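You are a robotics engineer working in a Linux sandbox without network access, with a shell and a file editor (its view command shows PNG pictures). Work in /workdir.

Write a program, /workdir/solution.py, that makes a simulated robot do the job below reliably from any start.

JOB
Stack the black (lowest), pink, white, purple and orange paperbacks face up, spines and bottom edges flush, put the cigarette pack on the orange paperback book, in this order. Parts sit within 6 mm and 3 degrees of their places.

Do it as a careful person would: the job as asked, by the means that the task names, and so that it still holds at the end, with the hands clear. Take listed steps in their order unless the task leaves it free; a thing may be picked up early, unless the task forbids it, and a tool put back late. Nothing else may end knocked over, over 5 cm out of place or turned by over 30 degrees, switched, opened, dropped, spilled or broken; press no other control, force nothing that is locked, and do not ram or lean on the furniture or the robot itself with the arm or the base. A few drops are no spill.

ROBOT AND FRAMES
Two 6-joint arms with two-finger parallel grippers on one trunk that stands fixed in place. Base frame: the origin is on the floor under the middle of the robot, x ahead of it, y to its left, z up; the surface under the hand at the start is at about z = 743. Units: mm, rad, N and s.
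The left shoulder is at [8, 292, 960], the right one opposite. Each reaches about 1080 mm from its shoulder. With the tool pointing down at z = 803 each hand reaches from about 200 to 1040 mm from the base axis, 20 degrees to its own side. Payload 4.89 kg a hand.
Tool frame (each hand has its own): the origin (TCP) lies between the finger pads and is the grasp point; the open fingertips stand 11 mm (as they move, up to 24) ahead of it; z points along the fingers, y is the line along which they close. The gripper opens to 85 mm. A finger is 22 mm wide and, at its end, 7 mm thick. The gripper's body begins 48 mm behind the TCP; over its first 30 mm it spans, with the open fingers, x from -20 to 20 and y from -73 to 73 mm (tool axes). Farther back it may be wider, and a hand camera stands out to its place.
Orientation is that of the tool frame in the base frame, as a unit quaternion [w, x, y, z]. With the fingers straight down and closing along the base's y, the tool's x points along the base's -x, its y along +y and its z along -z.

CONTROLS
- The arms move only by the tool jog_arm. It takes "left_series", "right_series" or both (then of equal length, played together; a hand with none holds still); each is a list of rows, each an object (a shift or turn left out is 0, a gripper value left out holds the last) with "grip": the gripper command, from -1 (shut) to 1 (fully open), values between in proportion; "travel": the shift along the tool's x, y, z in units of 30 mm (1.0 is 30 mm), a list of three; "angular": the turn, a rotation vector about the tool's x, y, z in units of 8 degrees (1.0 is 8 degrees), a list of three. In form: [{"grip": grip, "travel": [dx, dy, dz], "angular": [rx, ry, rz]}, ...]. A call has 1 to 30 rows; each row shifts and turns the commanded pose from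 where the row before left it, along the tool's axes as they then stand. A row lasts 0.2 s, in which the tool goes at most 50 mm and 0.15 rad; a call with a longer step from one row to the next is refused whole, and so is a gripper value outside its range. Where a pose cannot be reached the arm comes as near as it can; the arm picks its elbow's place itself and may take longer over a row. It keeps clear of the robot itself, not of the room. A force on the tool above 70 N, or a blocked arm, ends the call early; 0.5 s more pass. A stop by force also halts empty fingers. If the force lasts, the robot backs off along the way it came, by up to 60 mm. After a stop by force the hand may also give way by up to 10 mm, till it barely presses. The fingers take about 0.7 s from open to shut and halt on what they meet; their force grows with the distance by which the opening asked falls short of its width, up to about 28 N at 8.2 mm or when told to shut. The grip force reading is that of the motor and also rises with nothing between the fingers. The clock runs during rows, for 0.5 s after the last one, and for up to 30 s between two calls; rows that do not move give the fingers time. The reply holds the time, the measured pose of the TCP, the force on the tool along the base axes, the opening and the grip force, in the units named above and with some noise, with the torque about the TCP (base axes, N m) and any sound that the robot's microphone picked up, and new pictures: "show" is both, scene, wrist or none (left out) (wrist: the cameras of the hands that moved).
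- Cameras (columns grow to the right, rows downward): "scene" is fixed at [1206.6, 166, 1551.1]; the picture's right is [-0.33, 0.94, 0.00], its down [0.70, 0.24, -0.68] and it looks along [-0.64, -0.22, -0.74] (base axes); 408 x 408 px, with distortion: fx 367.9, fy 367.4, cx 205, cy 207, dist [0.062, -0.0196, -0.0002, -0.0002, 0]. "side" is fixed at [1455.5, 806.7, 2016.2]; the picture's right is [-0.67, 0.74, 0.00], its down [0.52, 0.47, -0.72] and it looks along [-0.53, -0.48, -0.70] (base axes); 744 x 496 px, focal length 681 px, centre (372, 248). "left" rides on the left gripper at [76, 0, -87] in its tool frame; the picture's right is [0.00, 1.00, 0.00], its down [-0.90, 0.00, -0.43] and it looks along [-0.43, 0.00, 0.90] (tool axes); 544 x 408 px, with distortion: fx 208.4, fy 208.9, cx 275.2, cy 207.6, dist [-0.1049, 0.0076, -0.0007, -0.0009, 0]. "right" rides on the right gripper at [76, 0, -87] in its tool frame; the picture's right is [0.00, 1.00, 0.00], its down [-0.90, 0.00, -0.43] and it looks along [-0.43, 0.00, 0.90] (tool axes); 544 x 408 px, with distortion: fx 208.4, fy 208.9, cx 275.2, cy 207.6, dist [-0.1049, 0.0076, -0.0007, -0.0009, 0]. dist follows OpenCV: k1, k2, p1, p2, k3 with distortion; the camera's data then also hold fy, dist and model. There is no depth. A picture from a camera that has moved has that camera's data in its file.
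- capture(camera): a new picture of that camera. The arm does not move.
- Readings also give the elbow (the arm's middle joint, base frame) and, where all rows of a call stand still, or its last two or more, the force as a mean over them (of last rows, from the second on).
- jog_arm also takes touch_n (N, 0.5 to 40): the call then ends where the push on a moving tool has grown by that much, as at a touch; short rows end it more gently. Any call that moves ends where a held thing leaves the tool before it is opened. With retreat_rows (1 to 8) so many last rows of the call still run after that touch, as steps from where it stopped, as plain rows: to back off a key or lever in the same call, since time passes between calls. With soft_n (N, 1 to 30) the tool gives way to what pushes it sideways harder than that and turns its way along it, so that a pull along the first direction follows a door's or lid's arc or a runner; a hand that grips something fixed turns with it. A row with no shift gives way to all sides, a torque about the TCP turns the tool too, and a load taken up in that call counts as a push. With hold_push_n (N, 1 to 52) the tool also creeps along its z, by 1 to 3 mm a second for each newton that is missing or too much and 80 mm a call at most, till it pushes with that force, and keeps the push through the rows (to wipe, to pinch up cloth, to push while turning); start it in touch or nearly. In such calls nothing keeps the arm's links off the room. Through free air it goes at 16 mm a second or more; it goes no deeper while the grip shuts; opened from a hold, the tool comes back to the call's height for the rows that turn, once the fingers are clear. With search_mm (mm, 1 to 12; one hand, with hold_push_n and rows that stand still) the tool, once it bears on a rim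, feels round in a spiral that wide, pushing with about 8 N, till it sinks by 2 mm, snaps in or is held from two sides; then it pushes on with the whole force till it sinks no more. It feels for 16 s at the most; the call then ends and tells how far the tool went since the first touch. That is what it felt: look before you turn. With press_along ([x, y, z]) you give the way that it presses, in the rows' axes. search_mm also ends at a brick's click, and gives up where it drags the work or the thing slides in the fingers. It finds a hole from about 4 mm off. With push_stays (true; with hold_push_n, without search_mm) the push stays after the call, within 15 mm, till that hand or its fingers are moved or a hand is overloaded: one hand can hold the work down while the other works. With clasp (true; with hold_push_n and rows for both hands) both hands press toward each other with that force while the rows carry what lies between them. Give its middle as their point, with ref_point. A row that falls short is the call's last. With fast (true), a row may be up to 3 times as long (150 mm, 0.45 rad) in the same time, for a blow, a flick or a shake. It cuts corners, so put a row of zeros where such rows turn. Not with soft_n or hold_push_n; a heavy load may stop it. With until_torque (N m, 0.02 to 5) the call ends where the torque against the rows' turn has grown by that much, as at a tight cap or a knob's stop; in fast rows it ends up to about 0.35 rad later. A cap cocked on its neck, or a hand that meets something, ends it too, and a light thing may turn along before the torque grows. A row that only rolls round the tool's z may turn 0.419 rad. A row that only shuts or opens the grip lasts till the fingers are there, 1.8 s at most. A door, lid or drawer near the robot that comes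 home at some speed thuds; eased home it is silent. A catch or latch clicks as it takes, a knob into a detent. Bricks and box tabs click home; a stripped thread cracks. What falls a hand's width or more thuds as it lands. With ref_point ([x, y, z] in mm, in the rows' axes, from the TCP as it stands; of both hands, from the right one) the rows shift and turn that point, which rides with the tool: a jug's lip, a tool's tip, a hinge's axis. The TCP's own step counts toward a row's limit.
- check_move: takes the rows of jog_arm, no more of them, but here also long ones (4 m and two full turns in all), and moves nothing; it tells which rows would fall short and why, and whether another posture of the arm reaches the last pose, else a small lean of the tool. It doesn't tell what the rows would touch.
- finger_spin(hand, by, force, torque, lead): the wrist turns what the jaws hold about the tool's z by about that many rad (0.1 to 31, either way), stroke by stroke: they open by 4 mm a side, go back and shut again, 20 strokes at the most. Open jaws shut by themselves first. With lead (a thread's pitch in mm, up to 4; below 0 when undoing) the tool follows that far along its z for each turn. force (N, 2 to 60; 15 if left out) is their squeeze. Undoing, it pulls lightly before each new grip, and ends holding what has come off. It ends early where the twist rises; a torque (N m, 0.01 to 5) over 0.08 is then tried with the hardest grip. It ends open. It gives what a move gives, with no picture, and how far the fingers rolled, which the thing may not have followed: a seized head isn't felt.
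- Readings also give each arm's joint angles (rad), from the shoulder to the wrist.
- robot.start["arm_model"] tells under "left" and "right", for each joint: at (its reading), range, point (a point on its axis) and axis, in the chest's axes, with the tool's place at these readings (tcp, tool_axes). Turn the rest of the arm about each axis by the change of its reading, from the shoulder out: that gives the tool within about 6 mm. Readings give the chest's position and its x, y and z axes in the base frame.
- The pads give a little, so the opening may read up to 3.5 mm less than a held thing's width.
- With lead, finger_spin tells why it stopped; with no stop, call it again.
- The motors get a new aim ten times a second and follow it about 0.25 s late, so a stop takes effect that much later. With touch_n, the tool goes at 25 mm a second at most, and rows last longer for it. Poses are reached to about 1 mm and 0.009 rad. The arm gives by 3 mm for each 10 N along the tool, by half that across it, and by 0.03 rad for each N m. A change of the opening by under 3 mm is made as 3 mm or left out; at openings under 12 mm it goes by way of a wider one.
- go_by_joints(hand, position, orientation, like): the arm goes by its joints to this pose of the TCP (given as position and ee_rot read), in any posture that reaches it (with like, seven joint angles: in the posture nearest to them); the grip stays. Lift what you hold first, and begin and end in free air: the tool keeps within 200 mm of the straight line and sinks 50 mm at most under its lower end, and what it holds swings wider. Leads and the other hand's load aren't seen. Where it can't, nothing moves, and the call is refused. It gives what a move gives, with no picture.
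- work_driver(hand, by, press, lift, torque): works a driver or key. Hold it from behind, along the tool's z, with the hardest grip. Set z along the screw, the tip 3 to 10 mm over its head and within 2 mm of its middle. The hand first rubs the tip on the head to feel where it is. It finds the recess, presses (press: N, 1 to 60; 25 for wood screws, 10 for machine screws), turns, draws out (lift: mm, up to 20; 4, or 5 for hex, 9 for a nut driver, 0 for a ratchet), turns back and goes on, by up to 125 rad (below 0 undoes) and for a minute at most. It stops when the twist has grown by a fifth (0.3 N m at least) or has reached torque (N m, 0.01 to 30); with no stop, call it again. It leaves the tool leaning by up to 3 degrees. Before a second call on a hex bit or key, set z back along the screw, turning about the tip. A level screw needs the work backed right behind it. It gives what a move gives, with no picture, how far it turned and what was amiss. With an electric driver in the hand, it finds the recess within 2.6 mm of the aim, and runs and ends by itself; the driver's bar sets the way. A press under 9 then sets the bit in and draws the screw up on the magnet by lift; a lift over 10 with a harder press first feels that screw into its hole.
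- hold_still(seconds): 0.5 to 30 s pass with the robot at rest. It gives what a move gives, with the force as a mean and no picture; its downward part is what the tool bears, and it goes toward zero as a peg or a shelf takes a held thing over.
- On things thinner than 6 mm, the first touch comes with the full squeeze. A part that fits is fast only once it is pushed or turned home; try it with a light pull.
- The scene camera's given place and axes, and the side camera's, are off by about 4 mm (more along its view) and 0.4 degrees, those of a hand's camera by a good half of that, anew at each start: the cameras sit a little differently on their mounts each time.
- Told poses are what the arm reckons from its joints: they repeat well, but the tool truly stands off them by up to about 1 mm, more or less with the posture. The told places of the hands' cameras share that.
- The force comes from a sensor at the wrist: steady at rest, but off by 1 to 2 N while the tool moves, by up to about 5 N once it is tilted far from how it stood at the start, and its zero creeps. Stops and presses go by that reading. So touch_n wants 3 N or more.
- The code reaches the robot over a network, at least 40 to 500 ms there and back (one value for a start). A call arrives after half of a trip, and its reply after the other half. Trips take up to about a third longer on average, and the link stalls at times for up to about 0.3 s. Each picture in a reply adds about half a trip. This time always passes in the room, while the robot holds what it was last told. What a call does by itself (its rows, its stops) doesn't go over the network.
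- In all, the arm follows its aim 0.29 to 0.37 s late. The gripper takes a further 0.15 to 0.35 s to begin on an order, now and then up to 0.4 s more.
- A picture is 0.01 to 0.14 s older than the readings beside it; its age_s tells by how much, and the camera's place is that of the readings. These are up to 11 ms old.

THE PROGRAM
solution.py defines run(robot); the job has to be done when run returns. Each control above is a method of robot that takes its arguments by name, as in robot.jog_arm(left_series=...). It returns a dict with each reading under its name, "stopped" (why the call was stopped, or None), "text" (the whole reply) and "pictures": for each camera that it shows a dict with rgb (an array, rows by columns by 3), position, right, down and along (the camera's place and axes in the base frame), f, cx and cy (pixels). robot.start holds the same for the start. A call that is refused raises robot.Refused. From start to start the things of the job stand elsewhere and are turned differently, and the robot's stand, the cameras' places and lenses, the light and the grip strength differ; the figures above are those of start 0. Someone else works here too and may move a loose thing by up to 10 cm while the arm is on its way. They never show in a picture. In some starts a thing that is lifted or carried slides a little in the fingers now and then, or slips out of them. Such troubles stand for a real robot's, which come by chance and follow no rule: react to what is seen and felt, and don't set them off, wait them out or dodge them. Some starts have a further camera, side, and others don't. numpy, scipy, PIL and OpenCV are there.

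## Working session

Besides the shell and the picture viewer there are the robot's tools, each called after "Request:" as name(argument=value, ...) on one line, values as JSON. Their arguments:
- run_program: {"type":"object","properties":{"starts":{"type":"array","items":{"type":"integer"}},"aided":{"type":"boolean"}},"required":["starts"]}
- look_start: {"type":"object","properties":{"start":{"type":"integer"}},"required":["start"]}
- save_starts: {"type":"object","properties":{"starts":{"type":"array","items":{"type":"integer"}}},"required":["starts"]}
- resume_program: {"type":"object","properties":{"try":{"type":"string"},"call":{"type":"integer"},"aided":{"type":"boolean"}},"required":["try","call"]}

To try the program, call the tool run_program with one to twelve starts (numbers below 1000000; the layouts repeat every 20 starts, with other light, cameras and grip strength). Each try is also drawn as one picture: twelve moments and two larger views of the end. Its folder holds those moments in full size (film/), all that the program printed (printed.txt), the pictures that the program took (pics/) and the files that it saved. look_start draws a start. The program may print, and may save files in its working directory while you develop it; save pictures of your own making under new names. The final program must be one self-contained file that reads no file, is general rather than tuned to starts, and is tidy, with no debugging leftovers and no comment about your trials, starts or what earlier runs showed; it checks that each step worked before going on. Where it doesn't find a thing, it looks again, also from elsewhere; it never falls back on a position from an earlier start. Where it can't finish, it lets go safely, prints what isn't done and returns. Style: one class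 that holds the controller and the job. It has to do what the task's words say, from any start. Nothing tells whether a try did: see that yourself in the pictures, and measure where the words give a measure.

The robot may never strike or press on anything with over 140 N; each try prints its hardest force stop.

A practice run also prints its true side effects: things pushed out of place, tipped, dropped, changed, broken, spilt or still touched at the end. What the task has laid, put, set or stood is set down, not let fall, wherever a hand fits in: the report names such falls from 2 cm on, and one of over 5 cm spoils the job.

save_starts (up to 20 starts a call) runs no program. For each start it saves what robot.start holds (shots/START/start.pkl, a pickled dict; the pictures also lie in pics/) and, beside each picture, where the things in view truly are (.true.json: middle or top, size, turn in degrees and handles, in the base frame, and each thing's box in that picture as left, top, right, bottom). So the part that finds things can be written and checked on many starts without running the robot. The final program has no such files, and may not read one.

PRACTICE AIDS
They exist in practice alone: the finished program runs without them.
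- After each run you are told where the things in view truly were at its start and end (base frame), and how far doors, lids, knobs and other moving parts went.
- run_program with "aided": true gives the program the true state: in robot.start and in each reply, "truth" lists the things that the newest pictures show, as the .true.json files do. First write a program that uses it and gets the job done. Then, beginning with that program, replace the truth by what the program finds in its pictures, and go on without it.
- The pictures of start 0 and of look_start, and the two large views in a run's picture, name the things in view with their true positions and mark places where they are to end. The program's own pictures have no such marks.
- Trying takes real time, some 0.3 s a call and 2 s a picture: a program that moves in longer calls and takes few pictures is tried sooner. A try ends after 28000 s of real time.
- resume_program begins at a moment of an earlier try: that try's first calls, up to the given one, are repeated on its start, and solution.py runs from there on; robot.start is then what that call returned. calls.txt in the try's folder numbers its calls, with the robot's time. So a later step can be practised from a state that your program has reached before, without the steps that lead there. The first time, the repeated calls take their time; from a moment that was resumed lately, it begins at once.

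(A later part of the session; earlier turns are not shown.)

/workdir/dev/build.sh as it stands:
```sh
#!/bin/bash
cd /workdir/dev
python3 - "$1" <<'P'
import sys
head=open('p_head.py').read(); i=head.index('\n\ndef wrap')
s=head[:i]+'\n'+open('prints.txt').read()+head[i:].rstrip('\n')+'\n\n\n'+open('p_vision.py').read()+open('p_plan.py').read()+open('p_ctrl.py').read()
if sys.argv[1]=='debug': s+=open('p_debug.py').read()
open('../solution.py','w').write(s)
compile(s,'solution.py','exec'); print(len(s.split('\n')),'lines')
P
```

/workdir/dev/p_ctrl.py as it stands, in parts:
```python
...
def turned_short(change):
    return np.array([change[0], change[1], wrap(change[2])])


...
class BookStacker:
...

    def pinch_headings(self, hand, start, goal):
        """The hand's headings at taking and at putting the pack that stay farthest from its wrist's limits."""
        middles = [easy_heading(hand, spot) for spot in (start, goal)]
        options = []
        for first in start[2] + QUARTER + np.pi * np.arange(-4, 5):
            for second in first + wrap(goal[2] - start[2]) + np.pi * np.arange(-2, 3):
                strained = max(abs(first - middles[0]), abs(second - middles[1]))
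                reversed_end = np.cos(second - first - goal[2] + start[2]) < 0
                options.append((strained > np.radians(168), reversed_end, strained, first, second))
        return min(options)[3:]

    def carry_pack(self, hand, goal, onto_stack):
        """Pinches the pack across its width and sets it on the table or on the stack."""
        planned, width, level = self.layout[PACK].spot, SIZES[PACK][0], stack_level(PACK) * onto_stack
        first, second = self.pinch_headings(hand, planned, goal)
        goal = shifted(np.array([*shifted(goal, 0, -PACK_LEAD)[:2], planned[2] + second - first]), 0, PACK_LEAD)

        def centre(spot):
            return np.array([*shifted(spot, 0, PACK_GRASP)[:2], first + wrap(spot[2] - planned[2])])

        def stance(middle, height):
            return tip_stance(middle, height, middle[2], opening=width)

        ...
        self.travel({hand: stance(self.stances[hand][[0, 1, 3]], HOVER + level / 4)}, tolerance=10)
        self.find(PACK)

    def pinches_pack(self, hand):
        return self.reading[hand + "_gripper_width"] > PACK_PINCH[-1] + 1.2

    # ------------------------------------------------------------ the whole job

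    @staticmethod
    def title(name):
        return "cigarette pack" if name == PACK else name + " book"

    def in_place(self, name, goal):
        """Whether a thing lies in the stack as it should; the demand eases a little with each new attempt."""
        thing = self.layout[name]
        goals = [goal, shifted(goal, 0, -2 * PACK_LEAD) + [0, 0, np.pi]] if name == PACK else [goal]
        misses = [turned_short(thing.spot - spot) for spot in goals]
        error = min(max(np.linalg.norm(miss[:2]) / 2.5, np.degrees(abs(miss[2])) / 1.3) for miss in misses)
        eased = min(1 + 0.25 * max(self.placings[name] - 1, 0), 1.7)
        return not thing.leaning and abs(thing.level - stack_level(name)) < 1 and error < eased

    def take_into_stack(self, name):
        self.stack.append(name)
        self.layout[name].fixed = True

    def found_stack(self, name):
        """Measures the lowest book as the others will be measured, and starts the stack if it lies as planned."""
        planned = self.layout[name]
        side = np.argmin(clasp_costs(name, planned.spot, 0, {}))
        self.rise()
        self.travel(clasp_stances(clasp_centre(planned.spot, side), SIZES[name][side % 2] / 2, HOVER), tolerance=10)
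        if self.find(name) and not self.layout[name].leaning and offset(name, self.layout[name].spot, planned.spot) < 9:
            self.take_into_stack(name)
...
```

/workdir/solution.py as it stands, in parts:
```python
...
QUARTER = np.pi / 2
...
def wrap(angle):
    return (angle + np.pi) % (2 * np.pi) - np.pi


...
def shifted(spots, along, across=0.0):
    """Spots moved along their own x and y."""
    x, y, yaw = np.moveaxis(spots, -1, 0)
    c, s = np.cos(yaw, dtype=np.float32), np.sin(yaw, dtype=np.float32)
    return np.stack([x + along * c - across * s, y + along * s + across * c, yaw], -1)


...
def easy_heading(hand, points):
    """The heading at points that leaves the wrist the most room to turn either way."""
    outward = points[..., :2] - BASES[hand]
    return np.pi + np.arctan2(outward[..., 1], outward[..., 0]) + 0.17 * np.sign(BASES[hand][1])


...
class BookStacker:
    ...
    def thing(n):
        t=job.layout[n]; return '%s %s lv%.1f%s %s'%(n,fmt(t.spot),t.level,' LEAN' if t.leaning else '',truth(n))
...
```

```bash
cd /workdir && cp dev/p_ctrl.py dev/p_ctrl_v5.py && python3 - <<'P'
p='dev/p_ctrl.py'; s=open(p).read()
old=s[s.index('    def pinch_headings'):s.index('    def carry_pack')]
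new='''    @staticmethod
    def pinch_headings(hand, start, goal, onto_stack):
        """The hand's headings at taking and at putting the pack that stay farthest from its wrist's limits.

        A pack that the wrist cannot turn all the way goes onto the stack crosswise, for a second grip to finish
        the turn, and onto the table end for end.
        """
        middles = [easy_heading(hand, spot) for spot in (start, goal)]
        options = []
        for first in start[2] + QUARTER + np.pi * np.arange(-4, 5):
            for quarters in range(-4, 5, 1 if onto_stack else 2):
                second = first + wrap(goal[2] - start[2]) + quarters * QUARTER
                strained = max(abs(first - middles[0]), abs(second - middles[1]))
                options.append((strained > np.radians(168), min(quarters % 4, -quarters % 4), strained, first, second))
        return min(options)[3:]

'''
s=s.replace(old,new)
s=s.replace("self.pinch_headings(hand, planned, goal)","self.pinch_headings(hand, planned, goal, onto_stack)")
old=s[s.index('        goals = [goal, shifted(goal, 0, -2'):s.index('        eased = min(')]
new='''        miss = turned_short(thing.spot - goal)
        error = max(np.linalg.norm(miss[:2]) / 2.5, np.degrees(abs(miss[2])) / 1.3)
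'''
s=s.replace(old,new)
open(p,'w').write(s)
P
bash dev/build.sh debug; awk 'length>120' solution.py | head -3 | cut -c1-80; grep -n "def in_place" -A9 dev/p_ctrl.py
```

```text
1566 lines
TN={'black':'black paperback book','pink':'pale pink paperback book','white':'wh
                        if np.linalg.norm(d)>2.5: E('  !! TRUTH moved',x['name']
                elif 'short' in r.get('text','') and k=='jog_arm': P('      TEXT
588:    def in_place(self, name, goal):
589-        """Whether a thing lies in the stack as it should; the demand eases a little with each new attempt."""
590-        thing = self.layout[name]
591-        miss = turned_short(thing.spot - goal)
592-        error = max(np.linalg.norm(miss[:2]) / 2.5, np.degrees(abs(miss[2])) / 1.3)
593-        eased = min(1 + 0.25 * max(self.placings[name] - 1, 0), 1.7)
594-        return not thing.leaning and abs(thing.level - stack_level(name)) < 1 and error < eased
595-
596-    def take_into_stack(self, name):
597-        self.stack.append(name)
```

Request:
run_program(starts=[451,458,318], aided=true)

```text
start 451: the program ran to its end; ended at 544 s after 311 calls; force stops 0; side effects: none; picture: runs/029_start451/film.png
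truly, at the start (base frame, mm): black paperback book middle [664.0, -367.0, 755.0], turned 100.0 degrees; pale pink paperback book middle [598.0, -278.0, 745.0], turned 150.0 degrees; white paperback book middle [410.0, -158.0, 746.0], turned 157.0 degrees; purple paperback book middle [637.0, 31.0, 748.0], turned -143.0 degrees; orange paperback book middle [521.0, 313.0, 747.0], turned 29.0 degrees; cigarette pack middle [871.0, -84.0, 753.0], turned -38.0 degrees; cover of the black paperback book middle [664.0, -367.0, 771.0], turned to -0.0 degrees (shut 0.0, open 180.0); front half of the black paperback book middle [664.0, -367.0, 765.0], turned to -0.0 degrees (shut 0.0, open 180.0); cover of the purple paperback book middle [637.0, 31.0, 762.0], turned to -0.0 degrees (shut 0.0, open 180.0); cover of the pale pink paperback book middle [598.0, -278.0, 751.0], turned to -0.0 degrees (shut 0.0, open 180.0); front half of the pale pink paperback book middle [598.0, -278.0, 749.0], turned to -0.0 degrees (shut 0.0, open 180.0); front half of the purple paperback book middle [637.0, 31.0, 757.0], turned to -0.0 degrees (shut 0.0, open 180.0); cover of the white paperback book middle [410.0, -158.0, 754.0], turned to -0.0 degrees (shut 0.0, open 180.0); front half of the white paperback book middle [410.0, -158.0, 751.0], turned to -0.0 degrees (shut 0.0, open 180.0); cover of the orange paperback book middle [521.0, 313.0, 758.0], turned to -0.0 degrees (shut 0.0, open 180.0); front half of the orange paperback book middle [521.0, 313.0, 754.0], turned to -0.0 degrees (shut 0.0, open 180.0)
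truly, at the end (base frame, mm): black paperback book middle [729.0, -68.0, 748.0], turned 56.0 degrees; pale pink paperback book middle [734.0, -71.0, 766.0], turned 55.0 degrees; white paperback book middle [735.0, -70.0, 776.0], turned 56.0 degrees; purple paperback book middle [742.0, -89.0, 790.0], turned 55.0 degrees; orange paperback book middle [743.0, -93.0, 809.0], turned 56.0 degrees; cigarette pack middle [746.0, -95.0, 831.0], turned 56.0 degrees; wooden book rack middle [505.0, 610.0, 808.0], turned -180.0 degrees; book middle [515.0, 685.0, 857.0], turned 90.0 degrees; cover of the yellow paperback book middle [752.0, 462.0, 775.0], turned to -0.0 degrees (shut 0.0, open 180.0); front half of the yellow paperback book middle [752.0, 462.0, 772.0], turned to -0.0 degrees (shut 0.0, open 180.0); yellow paperback book middle [752.0, 462.0, 765.0], turned 86.0 degrees; cover of the blue paperback book middle [750.0, 465.0, 760.0], turned to -0.0 degrees (shut 0.0, open 180.0); front half of the blue paperback book middle [750.0, 465.0, 756.0], turned to -0.0 degrees (shut 0.0, open 180.0); blue paperback book middle [750.0, 465.0, 747.0], turned 94.0 degrees; cigarette pack lid middle [712.0, -72.0, 834.0], turned to -0.0 degrees (shut 0.0, open 150.0); cover of the orange paperback book middle [743.0, -93.0, 820.0], turned to -0.0 degrees (shut 0.0, open 180.0)
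truly, parts that move: cover of the black paperback book turns from 0 (shut) to 180 (open) degrees: -0 at the start, -0 to -0 on the way, -0 at the end; front half of the black paperback book turns from 0 (shut) to 180 (open) degrees: -0 at the start, -0 to -0 on the way, -0 at the end; cover of the purple paperback book turns from 0 (shut) to 180 (open) degrees: -0 at the start, -0 to -0 on the way, -0 at the end; cover of the pale pink paperback book turns from 0 (shut) to 180 (open) degrees: -0 at the start, -0 to -0 on the way, -0 at the end; front half of the pale pink paperback book turns from 0 (shut) to 180 (open) degrees: -0 at the start, -0 to -0 on the way, -0 at the end; front half of the purple paperback book turns from 0 (shut) to 180 (open) degrees: -0 at the start, -0 to -0 on the way, -0 at the end; cover of the white paperback book turns from 0 (shut) to 180 (open) degrees: -0 at the start, -0 to -0 on the way, -0 at the end; front half of the white paperback book turns from 0 (shut) to 180 (open) degrees: -0 at the start, -0 to -0 on the way, -0 at the end
errors 0.7/-1 1.1/0 0.5/-1 2.1/0 3.6/0
stack 6 plans 13 ['in_place pack False off 74.8 [  4.3  -4.5 -90'] real 592s

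start 458: the program ran to its end; ended at 471 s after 286 calls; force stops 0; side effects: none; picture: runs/029_start458/film.png
truly, at the start (base frame, mm): black paperback book middle [668.0, -282.0, 755.0], turned 103.0 degrees; pale pink paperback book middle [598.0, -195.0, 745.0], turned 153.0 degrees; white paperback book middle [410.0, -59.0, 746.0], turned 157.0 degrees; purple paperback book middle [588.0, 160.0, 748.0], turned 81.0 degrees; orange paperback book middle [644.0, 394.0, 747.0], turned -67.0 degrees; cigarette pack middle [766.0, 188.0, 753.0], turned -91.0 degrees; cover of the purple paperback book middle [588.0, 160.0, 762.0], turned to -0.0 degrees (shut 0.0, open 180.0); front half of the purple paperback book middle [588.0, 160.0, 757.0], turned to -0.0 degrees (shut 0.0, open 180.0); cover of the pale pink paperback book middle [598.0, -195.0, 751.0], turned to -0.0 degrees (shut 0.0, open 180.0); front half of the pale pink paperback book middle [598.0, -195.0, 749.0], turned to -0.0 degrees (shut 0.0, open 180.0); cover of the black paperback book middle [668.0, -282.0, 771.0], turned to -0.0 degrees (shut 0.0, open 180.0); front half of the black paperback book middle [668.0, -282.0, 765.0], turned to -0.0 degrees (shut 0.0, open 180.0); cover of the white paperback book middle [410.0, -59.0, 754.0], turned to -0.0 degrees (shut 0.0, open 180.0); front half of the white paperback book middle [410.0, -59.0, 751.0], turned to -0.0 degrees (shut 0.0, open 180.0); cover of the orange paperback book middle [644.0, 394.0, 758.0], turned to -0.0 degrees (shut 0.0, open 180.0); front half of the orange paperback book middle [644.0, 394.0, 754.0], turned to -0.0 degrees (shut 0.0, open 180.0)
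truly, at the end (base frame, mm): black paperback book middle [780.0, -20.0, 748.0], turned 60.0 degrees; pale pink paperback book middle [784.0, -23.0, 766.0], turned 60.0 degrees; white paperback book middle [786.0, -23.0, 776.0], turned 60.0 degrees; purple paperback book middle [794.0, -41.0, 790.0], turned 60.0 degrees; orange paperback book middle [796.0, -45.0, 809.0], turned 59.0 degrees; cigarette pack middle [798.0, -46.0, 831.0], turned 59.0 degrees; cover of the yellow paperback book middle [752.0, 562.0, 775.0], turned to -0.0 degrees (shut 0.0, open 180.0); wooden book rack middle [505.0, 710.0, 808.0], turned 180.0 degrees; front half of the yellow paperback book middle [752.0, 562.0, 772.0], turned to -0.0 degrees (shut 0.0, open 180.0); yellow paperback book middle [752.0, 562.0, 765.0], turned 86.0 degrees; cover of the blue paperback book middle [750.0, 565.0, 760.0], turned to -0.0 degrees (shut 0.0, open 180.0); front half of the blue paperback book middle [750.0, 565.0, 756.0], turned to -0.0 degrees (shut 0.0, open 180.0); blue paperback book middle [750.0, 565.0, 747.0], turned 94.0 degrees
truly, parts that move: cover of the purple paperback book turns from 0 (shut) to 180 (open) degrees: -0 at the start, -0 to -0 on the way, -0 at the end; front half of the purple paperback book turns from 0 (shut) to 180 (open) degrees: -0 at the start, -0 to -0 on the way, -0 at the end; cover of the pale pink paperback book turns from 0 (shut) to 180 (open) degrees: -0 at the start, -0 to -0 on the way, -0 at the end; front half of the pale pink paperback book turns from 0 (shut) to 180 (open) degrees: -0 at the start, -0 to -0 on the way, -0 at the end; cover of the black paperback book turns from 0 (shut) to 180 (open) degrees: -0 at the start, -0 to -0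 on the way, -0 at the end; front half of the black paperback book turns from 0 (shut) to 180 (open) degrees: -0 at the start, -0 to -0 on the way, -0 at the end; cover of the white paperback book turns from 0 (shut) to 180 (open) degrees: -0 at the start, -0 to -0 on the way, -0 at the end; front half of the white paperback book turns from 0 (shut) to 180 (open) degrees: -0 at the start, -0 to -0 on the way, -0 at the end
errors 1.6/0 0.7/0 1.2/0 1.1/-1 2.2/0
stack 6 plans 10 ['in_place pack False off 74.9 [  3.3  -4.9 -90'] real 580s

start 318: the program ran to its end; ended at 519 s after 283 calls; force stops 0; side effects: none; picture: runs/029_start318/film.png
truly, at the start (base frame, mm): black paperback book middle [668.0, -282.0, 755.0], turned 103.0 degrees; pale pink paperback book middle [598.0, -195.0, 745.0], turned 153.0 degrees; white paperback book middle [410.0, -59.0, 746.0], turned 157.0 degrees; purple paperback book middle [588.0, 160.0, 748.0], turned 81.0 degrees; orange paperback book middle [644.0, 394.0, 747.0], turned -67.0 degrees; cigarette pack middle [766.0, 188.0, 753.0], turned -91.0 degrees; cover of the orange paperback book middle [644.0, 394.0, 758.0], turned to -0.0 degrees (shut 0.0, open 180.0); front half of the orange paperback book middle [644.0, 394.0, 754.0], turned to -0.0 degrees (shut 0.0, open 180.0); cover of the black paperback book middle [668.0, -282.0, 771.0], turned to -0.0 degrees (shut 0.0, open 180.0); front half of the black paperback book middle [668.0, -282.0, 765.0], turned to -0.0 degrees (shut 0.0, open 180.0); cover of the purple paperback book middle [588.0, 160.0, 762.0], turned to -0.0 degrees (shut 0.0, open 180.0); front half of the purple paperback book middle [588.0, 160.0, 757.0],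 turned to -0.0 degrees (shut 0.0, open 180.0); cover of the pale pink paperback book middle [598.0, -195.0, 751.0], turned to -0.0 degrees (shut 0.0, open 180.0); front half of the pale pink paperback book middle [598.0, -195.0, 749.0], turned to -0.0 degrees (shut 0.0, open 180.0); cigarette pack lid middle [808.0, 187.0, 756.0], turned to -0.0 degrees (shut 0.0, open 150.0); cover of the yellow paperback book middle [752.0, 562.0, 775.0], turned to -0.0 degrees (shut 0.0, open 180.0)
truly, at the end (base frame, mm): black paperback book middle [778.0, -20.0, 748.0], turned 61.0 degrees; pale pink paperback book middle [784.0, -25.0, 766.0], turned 61.0 degrees; white paperback book middle [786.0, -24.0, 776.0], turned 61.0 degrees; purple paperback book middle [792.0, -40.0, 790.0], turned 61.0 degrees; orange paperback book middle [793.0, -46.0, 809.0], turned 60.0 degrees; cigarette pack middle [796.0, -45.0, 831.0], turned 60.0 degrees; cover of the yellow paperback book middle [752.0, 562.0, 775.0], turned to -0.0 degrees (shut 0.0, open 180.0); wooden book rack middle [505.0, 710.0, 808.0], turned 180.0 degrees; front half of the yellow paperback book middle [752.0, 562.0, 772.0], turned to -0.0 degrees (shut 0.0, open 180.0); yellow paperback book middle [752.0, 562.0, 765.0], turned 86.0 degrees; cover of the blue paperback book middle [750.0, 565.0, 760.0], turned to -0.0 degrees (shut 0.0, open 180.0); front half of the blue paperback book middle [750.0, 565.0, 756.0], turned to -0.0 degrees (shut 0.0, open 180.0); blue paperback book middle [750.0, 565.0, 747.0], turned 94.0 degrees
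truly, parts that move: cover of the orange paperback book turns from 0 (shut) to 180 (open) degrees: -0 at the start, -0 to -0 on the way, -0 at the end; front half of the orange paperback book turns from 0 (shut) to 180 (open) degrees: -0 at the start, -0 to -0 on the way, -0 at the end; cover of the black paperback book turns from 0 (shut) to 180 (open) degrees: -0 at the start, -0 to -0 on the way, -0 at the end; front half of the black paperback book turns from 0 (shut) to 180 (open) degrees: -0 at the start, -0 to -0 on the way, -0 at the end; cover of the purple paperback book turns from 0 (shut) to 180 (open) degrees: -0 at the start, -0 to -0 on the way, -0 at the end; front half of the purple paperback book turns from 0 (shut) to 180 (open) degrees: -0 at the start, -0 to -0 on the way, -0 at the end; cover of the pale pink paperback book turns from 0 (shut) to 180 (open) degrees: -0 at the start, -0 to -0 on the way, -0 at the end; front half of the pale pink paperback book turns from 0 (shut) to 180 (open) degrees: -0 at the start, -0 to -0 on the way, -0 at the end
errors 1.9/0 2.0/0 1.3/0 1.6/-1 3.2/0
stack 6 plans 10 ['in_place pack False off 74.0 [  4.2  -3.5 -90'] real 578s
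```

```bash
cd /workdir && bash dev/build.sh final && awk 'length>120' solution.py | wc -l && grep -n -i "open(\|pickle\|truth\|print(\|time\.\|debug\|start [0-9]" solution.py | cut -c1-160; python3 -m pyflakes solution.py 2>&1 | head; tail -5 solution.py; md5sum solution.py
```

```text
1468 lines
0
1460:            print(f"Stopped: {trouble}. Not in the stack: {', '.join(undone)}.")
python3.13: No module named pyflakes
        self.travel({hand: self.parked(hand) for hand in BASES}, tolerance=10)


def run(robot):
    BookStacker(robot).run()
1dd19e0fdac466256b1398a159c8a703  solution.py
```

Request:
run_program(starts=[500,501,503,505,508,510,512,516,517,519])

```text
start 500: the program ran to its end; ended at 433 s after 226 calls; force stops 0; side effects: none; picture: runs/030_start500/film.png
truly, at the start (base frame, mm): black paperback book middle [627.0, -433.0, 755.0], turned 99.0 degrees; pale pink paperback book middle [563.0, -343.0, 745.0], turned 149.0 degrees; white paperback book middle [448.0, -193.0, 746.0], turned 167.0 degrees; purple paperback book middle [605.0, 34.0, 748.0], turned 92.0 degrees; orange paperback book middle [629.0, 217.0, 747.0], turned 67.0 degrees; cigarette pack middle [871.0, -117.0, 753.0], turned -128.0 degrees; cover of the purple paperback book middle [605.0, 34.0, 762.0], turned to -0.0 degrees (shut 0.0, open 180.0); front half of the purple paperback book middle [605.0, 34.0, 757.0], turned to -0.0 degrees (shut 0.0, open 180.0); cover of the orange paperback book middle [629.0, 217.0, 758.0], turned to -0.0 degrees (shut 0.0, open 180.0); front half of the orange paperback book middle [629.0, 217.0, 754.0], turned to -0.0 degrees (shut 0.0, open 180.0); cover of the pale pink paperback book middle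 [563.0, -343.0, 751.0], turned to -0.0 degrees (shut 0.0, open 180.0); front half of the pale pink paperback book middle [563.0, -343.0, 749.0], turned to -0.0 degrees (shut 0.0, open 180.0); cover of the black paperback book middle [628.0, -434.0, 771.0], turned to -0.0 degrees (shut 0.0, open 180.0); front half of the black paperback book middle [627.0, -433.0, 765.0], turned to -0.0 degrees (shut 0.0, open 180.0); cover of the white paperback book middle [448.0, -193.0, 754.0], turned to -0.0 degrees (shut 0.0, open 180.0); front half of the white paperback book middle [448.0, -193.0, 751.0], turned to -0.0 degrees (shut 0.0, open 180.0)
truly, at the end (base frame, mm): black paperback book middle [734.0, -130.0, 748.0], turned 143.0 degrees; pale pink paperback book middle [737.0, -126.0, 766.0], turned 143.0 degrees; white paperback book middle [737.0, -124.0, 776.0], turned 142.0 degrees; purple paperback book middle [757.0, -116.0, 790.0], turned 143.0 degrees; orange paperback book middle [761.0, -117.0, 809.0], turned 143.0 degrees; cigarette pack middle [762.0, -118.0, 831.0], turned 143.0 degrees; wooden book rack middle [505.0, 560.0, 808.0], turned -180.0 degrees; book middle [515.0, 635.0, 857.0], turned 90.0 degrees; cover of the yellow paperback book middle [752.0, 412.0, 775.0], turned to -0.0 degrees (shut 0.0, open 180.0); front half of the yellow paperback book middle [752.0, 412.0, 772.0], turned to -0.0 degrees (shut 0.0, open 180.0); yellow paperback book middle [752.0, 412.0, 765.0], turned 86.0 degrees; cover of the blue paperback book middle [750.0, 415.0, 760.0], turned to -0.0 degrees (shut 0.0, open 180.0); front half of the blue paperback book middle [750.0, 415.0, 756.0], turned to -0.0 degrees (shut 0.0, open 180.0); cigarette pack lid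 middle [737.0, -151.0, 834.0], turned to -0.0 degrees (shut 0.0, open 150.0); blue paperback book middle [750.0, 415.0, 747.0], turned 94.0 degrees; cover of the white paperback book middle [737.0, -124.0, 784.0], turned to -0.0 degrees (shut 0.0, open 180.0)
truly, parts that move: cover of the purple paperback book turns from 0 (shut) to 180 (open) degrees: -0 at the start, -0 to -0 on the way, -0 at the end; front half of the purple paperback book turns from 0 (shut) to 180 (open) degrees: -0 at the start, -0 to -0 on the way, -0 at the end; cover of the orange paperback book turns from 0 (shut) to 180 (open) degrees: -0 at the start, -0 to -0 on the way, -0 at the end; front half of the orange paperback book turns from 0 (shut) to 180 (open) degrees: -0 at the start, -0 to -0 on the way, -0 at the end; cover of the pale pink paperback book turns from 0 (shut) to 180 (open) degrees: -0 at the start, -0 to -0 on the way, -0 at the end; front half of the pale pink paperback book turns from 0 (shut) to 180 (open) degrees: -0 at the start, -0 to -0 on the way, -0 at the end; cover of the black paperback book turns from 0 (shut) to 180 (open) degrees: -0 at the start, -0 to -0 on the way, -0 at the end; front half of the black paperback book turns from 0 (shut) to 180 (open) degrees: -0 at the start, -0 to -0 on the way, -0 at the end

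start 501: the program ran to its end; ended at 422 s after 244 calls; force stops 0; side effects: none; picture: runs/030_start501/film.png
truly, at the start (base frame, mm): black paperback book middle [578.0, -283.0, 755.0], turned 104.0 degrees; pale pink paperback book middle [506.0, -199.0, 745.0], turned 154.0 degrees; white paperback book middle [411.0, -42.0, 746.0], turned 161.0 degrees; purple paperback book middle [522.0, 209.0, 748.0], turned -84.0 degrees; orange paperback book middle [525.0, 391.0, 747.0], turned -87.0 degrees; cigarette pack middle [764.0, -20.0, 753.0], turned 65.0 degrees; cover of the black paperback book middle [579.0, -283.0, 771.0], turned to -0.0 degrees (shut 0.0, open 180.0); front half of the black paperback book middle [579.0, -283.0, 765.0], turned to -0.0 degrees (shut 0.0, open 180.0); cover of the pale pink paperback book middle [506.0, -199.0, 751.0], turned to -0.0 degrees (shut 0.0, open 180.0); front half of the pale pink paperback book middle [506.0, -199.0, 749.0], turned to -0.0 degrees (shut 0.0, open 180.0); cover of the purple paperback book middle [522.0, 209.0, 762.0], turned to -0.0 degrees (shut 0.0, open 180.0); front half of the purple paperback book middle [522.0, 209.0, 757.0], turned to -0.0 degrees (shut 0.0, open 180.0); cover of the orange paperback book middle [525.0, 391.0, 758.0], turned to -0.0 degrees (shut 0.0, open 180.0); cover of the white paperback book middle [411.0, -42.0, 754.0], turned to -0.0 degrees (shut 0.0, open 180.0); front half of the orange paperback book middle [525.0, 391.0, 754.0], turned to -0.0 degrees (shut 0.0, open 180.0); front half of the white paperback book middle [411.0, -42.0, 751.0], turned to -0.0 degrees (shut 0.0, open 180.0)
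truly, at the end (base frame, mm): black paperback book middle [760.0, -39.0, 748.0], turned -135.0 degrees; pale pink paperback book middle [755.0, -34.0, 766.0], turned -135.0 degrees; white paperback book middle [755.0, -35.0, 776.0], turned -135.0 degrees; purple paperback book middle [750.0, -18.0, 790.0], turned -135.0 degrees; orange paperback book middle [752.0, -12.0, 809.0], turned -135.0 degrees; cigarette pack middle [750.0, -10.0, 831.0], turned -135.0 degrees; cover of the yellow paperback book middle [702.0, 562.0, 775.0], turned to -0.0 degrees (shut 0.0, open 180.0); front half of the yellow paperback book middle [702.0, 562.0, 772.0], turned to -0.0 degrees (shut 0.0, open 180.0); yellow paperback book middle [702.0, 562.0, 765.0], turned 86.0 degrees; cover of the blue paperback book middle [700.0, 565.0, 760.0], turned to -0.0 degrees (shut 0.0, open 180.0); front half of the blue paperback book middle [700.0, 565.0, 756.0], turned to -0.0 degrees (shut 0.0, open 180.0); blue paperback book middle [700.0, 565.0, 747.0], turned 94.0 degrees; wooden book rack middle [455.0, 710.0, 808.0], turned 180.0 degrees; book middle [465.0, 785.0, 857.0], turned 90.0 degrees
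truly, parts that move: cover of the black paperback book turns from 0 (shut) to 180 (open) degrees: -0 at the start, -0 to -0 on the way, -0 at the end; front half of the black paperback book turns from 0 (shut) to 180 (open) degrees: -0 at the start, -0 to -0 on the way, -0 at the end; cover of the pale pink paperback book turns from 0 (shut) to 180 (open) degrees: -0 at the start, -0 to -0 on the way, -0 at the end; front half of the pale pink paperback book turns from 0 (shut) to 180 (open) degrees: -0 at the start, -0 to -0 on the way, -0 at the end; cover of the purple paperback book turns from 0 (shut) to 180 (open) degrees: -0 at the start, -0 to -0 on the way, -0 at the end; front half of the purple paperback book turns from 0 (shut) to 180 (open) degrees: -0 at the start, -0 to -0 on the way, -0 at the end; cover of the orange paperback book turns from 0 (shut) to 180 (open) degrees: -0 at the start, -0 to -0 on the way, -0 at the end; cover of the white paperback book turns from 0 (shut) to 180 (open) degrees: -0 at the start, -0 to -0 on the way, -0 at the end

start 503: the program ran to its end; ended at 419 s after 253 calls; force stops 0; side effects: none; picture: runs/030_start503/film.png
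truly, at the start (base frame, mm): black paperback book middle [618.0, -244.0, 755.0], turned 91.0 degrees; pale pink paperback book middle [568.0, -145.0, 745.0], turned 141.0 degrees; white paperback book middle [429.0, -7.0, 746.0], turned 150.0 degrees; purple paperback book middle [565.0, 211.0, 748.0], turned 91.0 degrees; orange paperback book middle [581.0, 397.0, 747.0], turned 126.0 degrees; cigarette pack middle [853.0, 59.0, 753.0], turned 143.0 degrees; cover of the black paperback book middle [619.0, -245.0, 771.0], turned to -0.0 degrees (shut 0.0, open 180.0); front half of the black paperback book middle [618.0, -244.0, 765.0], turned to -0.0 degrees (shut 0.0, open 180.0); cover of the pale pink paperback book middle [568.0, -145.0, 751.0], turned to -0.0 degrees (shut 0.0, open 180.0); cover of the purple paperback book middle [565.0, 211.0, 762.0], turned to -0.0 degrees (shut 0.0, open 180.0); front half of the pale pink paperback book middle [568.0, -145.0, 749.0], turned to -0.0 degrees (shut 0.0, open 180.0); front half of the purple paperback book middle [565.0, 211.0, 757.0], turned to -0.0 degrees (shut 0.0, open 180.0); cover of the orange paperback book middle [581.0, 397.0, 758.0], turned to -0.0 degrees (shut 0.0, open 180.0); front half of the orange paperback book middle [581.0, 397.0, 754.0], turned to -0.0 degrees (shut 0.0, open 180.0); cover of the white paperback book middle [429.0, -7.0, 754.0], turned to -0.0 degrees (shut 0.0, open 180.0); front half of the white paperback book middle [429.0, -7.0, 751.0], turned to -0.0 degrees (shut 0.0, open 180.0)
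truly, at the end (base frame, mm): black paperback book middle [785.0, -120.0, 748.0], turned 163.0 degrees; pale pink paperback book middle [786.0, -115.0, 766.0], turned 164.0 degrees; white paperback book middle [786.0, -114.0, 776.0], turned 164.0 degrees; purple paperback book middle [802.0, -101.0, 790.0], turned 164.0 degrees; orange paperback book middle [807.0, -99.0, 809.0], turned 164.0 degrees; cigarette pack middle [809.0, -98.0, 831.0], turned 164.0 degrees; cigarette pack lid middle [797.0, -138.0, 834.0], turned to -0.0 degrees (shut 0.0, open 150.0); cover of the yellow paperback book middle [752.0, 612.0, 775.0], turned to -0.0 degrees (shut 0.0, open 180.0); front half of the yellow paperback book middle [752.0, 612.0, 772.0], turned to -0.0 degrees (shut 0.0, open 180.0); yellow paperback book middle [752.0, 612.0, 765.0], turned 86.0 degrees; cover of the white paperback book middle [786.0, -114.0, 784.0], turned to -0.0 degrees (shut 0.0, open 180.0); front half of the white paperback book middle [786.0, -114.0, 781.0], turned to -0.0 degrees (shut 0.0, open 180.0); cover of the blue paperback book middle [750.0, 615.0, 760.0], turned to -0.0 degrees (shut 0.0, open 180.0); front half of the blue paperback book middle [750.0, 615.0, 756.0], turned to -0.0 degrees (shut 0.0, open 180.0); cover of the pale pink paperback book middle [786.0, -115.0, 772.0], turned to -0.0 degrees (shut 0.0, open 180.0); cover of the black paperback book middle [785.0, -120.0, 763.0], turned to -0.0 degrees (shut 0.0, open 180.0)
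truly, parts that move: cover of the black paperback book turns from 0 (shut) to 180 (open) degrees: -0 at the start, -0 to -0 on the way, -0 at the end; front half of the black paperback book turns from 0 (shut) to 180 (open) degrees: -0 at the start, -0 to -0 on the way, -0 at the end; cover of the pale pink paperback book turns from 0 (shut) to 180 (open) degrees: -0 at the start, -0 to -0 on the way, -0 at the end; cover of the purple paperback book turns from 0 (shut) to 180 (open) degrees: -0 at the start, -0 to -0 on the way, -0 at the end; front half of the pale pink paperback book turns from 0 (shut) to 180 (open) degrees: -0 at the start, -0 to -0 on the way, -0 at the end; front half of the purple paperback book turns from 0 (shut) to 180 (open) degrees: -0 at the start, -0 to -0 on the way, -0 at the end; cover of the orange paperback book turns from 0 (shut) to 180 (open) degrees: -0 at the start, -0 to -0 on the way, -0 at the end; front half of the orange paperback book turns from 0 (shut) to 180 (open) degrees: -0 at the start, -0 to -0 on the way, -0 at the end

start 505: the program ran to its end; ended at 597 s after 302 calls; force stops 0; side effects: none; picture: runs/030_start505/film.png
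truly, at the start (base frame, mm): black paperback book middle [691.0, -293.0, 755.0], turned 93.0 degrees; pale pink paperback book middle [638.0, -196.0, 745.0], turned 143.0 degrees; white paperback book middle [477.0, -45.0, 746.0], turned 152.0 degrees; purple paperback book middle [620.0, 208.0, 748.0], turned 75.0 degrees; orange paperback book middle [659.0, 392.0, 747.0], turned 83.0 degrees; cigarette pack middle [833.0, 13.0, 753.0], turned 49.0 degrees; cover of the purple paperback book middle [620.0, 208.0, 762.0], turned to -0.0 degrees (shut 0.0, open 180.0); cover of the black paperback book middle [692.0, -294.0, 771.0], turned to -0.0 degrees (shut 0.0, open 180.0); front half of the purple paperback book middle [620.0, 208.0, 757.0], turned to -0.0 degrees (shut 0.0, open 180.0); front half of the black paperback book middle [692.0, -294.0, 765.0], turned to -0.0 degrees (shut 0.0, open 180.0); cover of the pale pink paperback book middle [638.0, -196.0, 751.0], turned to -0.0 degrees (shut 0.0, open 180.0); front half of the pale pink paperback book middle [638.0, -196.0, 749.0], turned to -0.0 degrees (shut 0.0, open 180.0); cover of the orange paperback book middle [659.0, 392.0, 758.0], turned to -0.0 degrees (shut 0.0, open 180.0); front half of the orange paperback book middle [659.0, 392.0, 754.0], turned to -0.0 degrees (shut 0.0, open 180.0); cigarette pack lid middle [801.0, 40.0, 756.0], turned to -0.0 degrees (shut 0.0, open 150.0); cover of the white paperback book middle [477.0, -45.0, 754.0], turned to -0.0 degrees (shut 0.0, open 180.0)
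truly, at the end (base frame, mm): black paperback book middle [765.0, -41.0, 748.0], turned 54.0 degrees; pale pink paperback book middle [770.0, -46.0, 766.0], turned 53.0 degrees; white paperback book middle [770.0, -45.0, 776.0], turned 54.0 degrees; purple paperback book middle [776.0, -61.0, 790.0], turned 54.0 degrees; orange paperback book middle [776.0, -68.0, 809.0], turned 54.0 degrees; cigarette pack middle [779.0, -69.0, 831.0], turned 54.0 degrees; wooden book rack middle [555.0, 710.0, 808.0], turned 180.0 degrees; cigarette pack lid middle [745.0, -44.0, 834.0], turned to -0.0 degrees (shut 0.0, open 150.0); cover of the yellow paperback book middle [802.0, 562.0, 775.0], turned to -0.0 degrees (shut 0.0, open 180.0); front half of the yellow paperback book middle [802.0, 562.0, 772.0], turned to -0.0 degrees (shut 0.0, open 180.0); cover of the orange paperback book middle [776.0, -68.0, 820.0], turned to -0.0 degrees (shut 0.0, open 180.0); front half of the orange paperback book middle [776.0, -68.0, 816.0], turned to -0.0 degrees (shut 0.0, open 180.0); yellow paperback book middle [802.0, 562.0, 765.0], turned 86.0 degrees; cover of the blue paperback book middle [800.0, 565.0, 760.0], turned to -0.0 degrees (shut 0.0, open 180.0)
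truly, parts that move: cover of the purple paperback book turns from 0 (shut) to 180 (open) degrees: -0 at the start, -0 to -0 on the way, -0 at the end; cover of the black paperback book turns from 0 (shut) to 180 (open) degrees: -0 at the start, -0 to -0 on the way, -0 at the end; front half of the purple paperback book turns from 0 (shut) to 180 (open) degrees: -0 at the start, -0 to -0 on the way, -0 at the end; front half of the black paperback book turns from 0 (shut) to 180 (open) degrees: -0 at the start, -0 to -0 on the way, -0 at the end; cover of the pale pink paperback book turns from 0 (shut) to 180 (open) degrees: -0 at the start, -0 to -0 on the way, -0 at the end; front half of the pale pink paperback book turns from 0 (shut) to 180 (open) degrees: -0 at the start, -0 to -0 on the way, -0 at the end; cover of the orange paperback book turns from 0 (shut) to 180 (open) degrees: -0 at the start, -0 to -0 on the way, -0 at the end; front half of the orange paperback book turns from 0 (shut) to 180 (open) degrees: -0 at the start, -0 to -0 on the way, -0 at the end

start 508: the program ran to its end; ended at 480 s after 240 calls; force stops 0; side effects: none; picture: runs/030_start508/film.png
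truly, at the start (base frame, mm): black paperback book middle [667.0, -286.0, 755.0], turned 117.0 degrees; pale pink paperback book middle [578.0, -219.0, 745.0], turned 167.0 degrees; white paperback book middle [410.0, -109.0, 746.0], turned 157.0 degrees; purple paperback book middle [556.0, 121.0, 748.0], turned 87.0 degrees; orange paperback book middle [568.0, 343.0, 747.0], turned 179.0 degrees; cigarette pack middle [856.0, 43.0, 753.0], turned -144.0 degrees; cover of the orange paperback book middle [568.0, 343.0, 758.0], turned to -0.0 degrees (shut 0.0, open 180.0); front half of the orange paperback book middle [568.0, 343.0, 754.0], turned to -0.0 degrees (shut 0.0, open 180.0); cover of the purple paperback book middle [556.0, 121.0, 762.0], turned to -0.0 degrees (shut 0.0, open 180.0); front half of the purple paperback book middle [556.0, 121.0, 757.0], turned to -0.0 degrees (shut 0.0, open 180.0); cover of the pale pink paperback book middle [578.0, -219.0, 751.0], turned to -0.0 degrees (shut 0.0, open 180.0); front half of the pale pink paperback book middle [578.0, -219.0, 749.0], turned to -0.0 degrees (shut 0.0, open 180.0); cover of the yellow paperback book middle [752.0, 512.0, 775.0], turned to -0.0 degrees (shut 0.0, open 180.0); front half of the yellow paperback book middle [752.0, 512.0, 772.0], turned to -0.0 degrees (shut 0.0, open 180.0); cover of the black paperback book middle [667.0, -286.0, 771.0], turned to -0.0 degrees (shut 0.0, open 180.0); yellow paperback book middle [752.0, 512.0, 765.0], turned 86.0 degrees
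truly, at the end (base frame, mm): black paperback book middle [759.0, -157.0, 748.0], turned 169.0 degrees; pale pink paperback book middle [760.0, -151.0, 766.0], turned 169.0 degrees; white paperback book middle [759.0, -150.0, 776.0], turned 169.0 degrees; purple paperback book middle [774.0, -136.0, 790.0], turned 169.0 degrees; orange paperback book middle [779.0, -133.0, 809.0], turned 169.0 degrees; cigarette pack middle [779.0, -134.0, 831.0], turned 169.0 degrees; wooden book rack middle [505.0, 660.0, 808.0], turned 180.0 degrees; cigarette pack lid middle [771.0, -175.0, 834.0], turned to -0.0 degrees (shut 0.0, open 150.0); cover of the yellow paperback book middle [752.0, 512.0, 775.0], turned to -0.0 degrees (shut 0.0, open 180.0); front half of the yellow paperback book middle [752.0, 512.0, 772.0], turned to -0.0 degrees (shut 0.0, open 180.0); yellow paperback book middle [752.0, 512.0, 765.0], turned 86.0 degrees; cover of the blue paperback book middle [750.0, 515.0, 760.0], turned to -0.0 degrees (shut 0.0, open 180.0); front half of the blue paperback book middle [750.0, 515.0, 756.0], turned to -0.0 degrees (shut 0.0, open 180.0); cover of the white paperback book middle [759.0, -150.0, 784.0], turned to -0.0 degrees (shut 0.0, open 180.0); blue paperback book middle [750.0, 515.0, 747.0], turned 94.0 degrees; front half of the white paperback book middle [759.0, -150.0, 781.0], turned to -0.0 degrees (shut 0.0, open 180.0)
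truly, parts that move: cover of the orange paperback book turns from 0 (shut) to 180 (open) degrees: -0 at the start, -0 to -0 on the way, -0 at the end; front half of the orange paperback book turns from 0 (shut) to 180 (open) degrees: -0 at the start, -0 to -0 on the way, -0 at the end; cover of the purple paperback book turns from 0 (shut) to 180 (open) degrees: -0 at the start, -0 to -0 on the way, -0 at the end; front half of the purple paperback book turns from 0 (shut) to 180 (open) degrees: -0 at the start, -0 to -0 on the way, -0 at the end; cover of the pale pink paperback book turns from 0 (shut) to 180 (open) degrees: -0 at the start, -0 to -0 on the way, -0 at the end; front half of the pale pink paperback book turns from 0 (shut) to 180 (open) degrees: -0 at the start, -0 to -0 on the way, -0 at the end; cover of the yellow paperback book turns from 0 (shut) to 180 (open) degrees: -0 at the start, -0 to -0 on the way, -0 at the end; front half of the yellow paperback book turns from 0 (shut) to 180 (open) degrees: -0 at the start, -0 to -0 on the way, -0 at the end

start 510: the program ran to its end; ended at 647 s after 310 calls; force stops 0; side effects: none; picture: runs/030_start510/film.png
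truly, at the start (base frame, mm): black paperback book middle [606.0, -343.0, 755.0], turned 88.0 degrees; pale pink paperback book middle [560.0, -243.0, 745.0], turned 138.0 degrees; white paperback book middle [415.0, -110.0, 746.0], turned 154.0 degrees; purple paperback book middle [621.0, 77.0, 748.0], turned -7.0 degrees; orange paperback book middle [515.0, 362.0, 747.0], turned -90.0 degrees; cigarette pack middle [793.0, -18.0, 753.0], turned -104.0 degrees; cover of the black paperback book middle [607.0, -344.0, 771.0], turned to -0.0 degrees (shut 0.0, open 180.0); front half of the black paperback book middle [607.0, -344.0, 765.0], turned to -0.0 degrees (shut 0.0, open 180.0); cover of the pale pink paperback book middle [560.0, -243.0, 751.0], turned to -0.0 degrees (shut 0.0, open 180.0); front half of the pale pink paperback book middle [560.0, -243.0, 749.0], turned to -0.0 degrees (shut 0.0, open 180.0); cover of the purple paperback book middle [621.0, 77.0, 762.0], turned to -0.0 degrees (shut 0.0, open 180.0); front half of the purple paperback book middle [621.0, 77.0, 757.0], turned to -0.0 degrees (shut 0.0, open 180.0); cover of the white paperback book middle [415.0, -110.0, 754.0], turned to -0.0 degrees (shut 0.0, open 180.0); front half of the white paperback book middle [415.0, -110.0, 751.0], turned to -0.0 degrees (shut 0.0, open 180.0); cover of the orange paperback book middle [515.0, 362.0, 758.0], turned to -0.0 degrees (shut 0.0, open 180.0); front half of the orange paperback book middle [515.0, 362.0, 754.0], turned to -0.0 degrees (shut 0.0, open 180.0)
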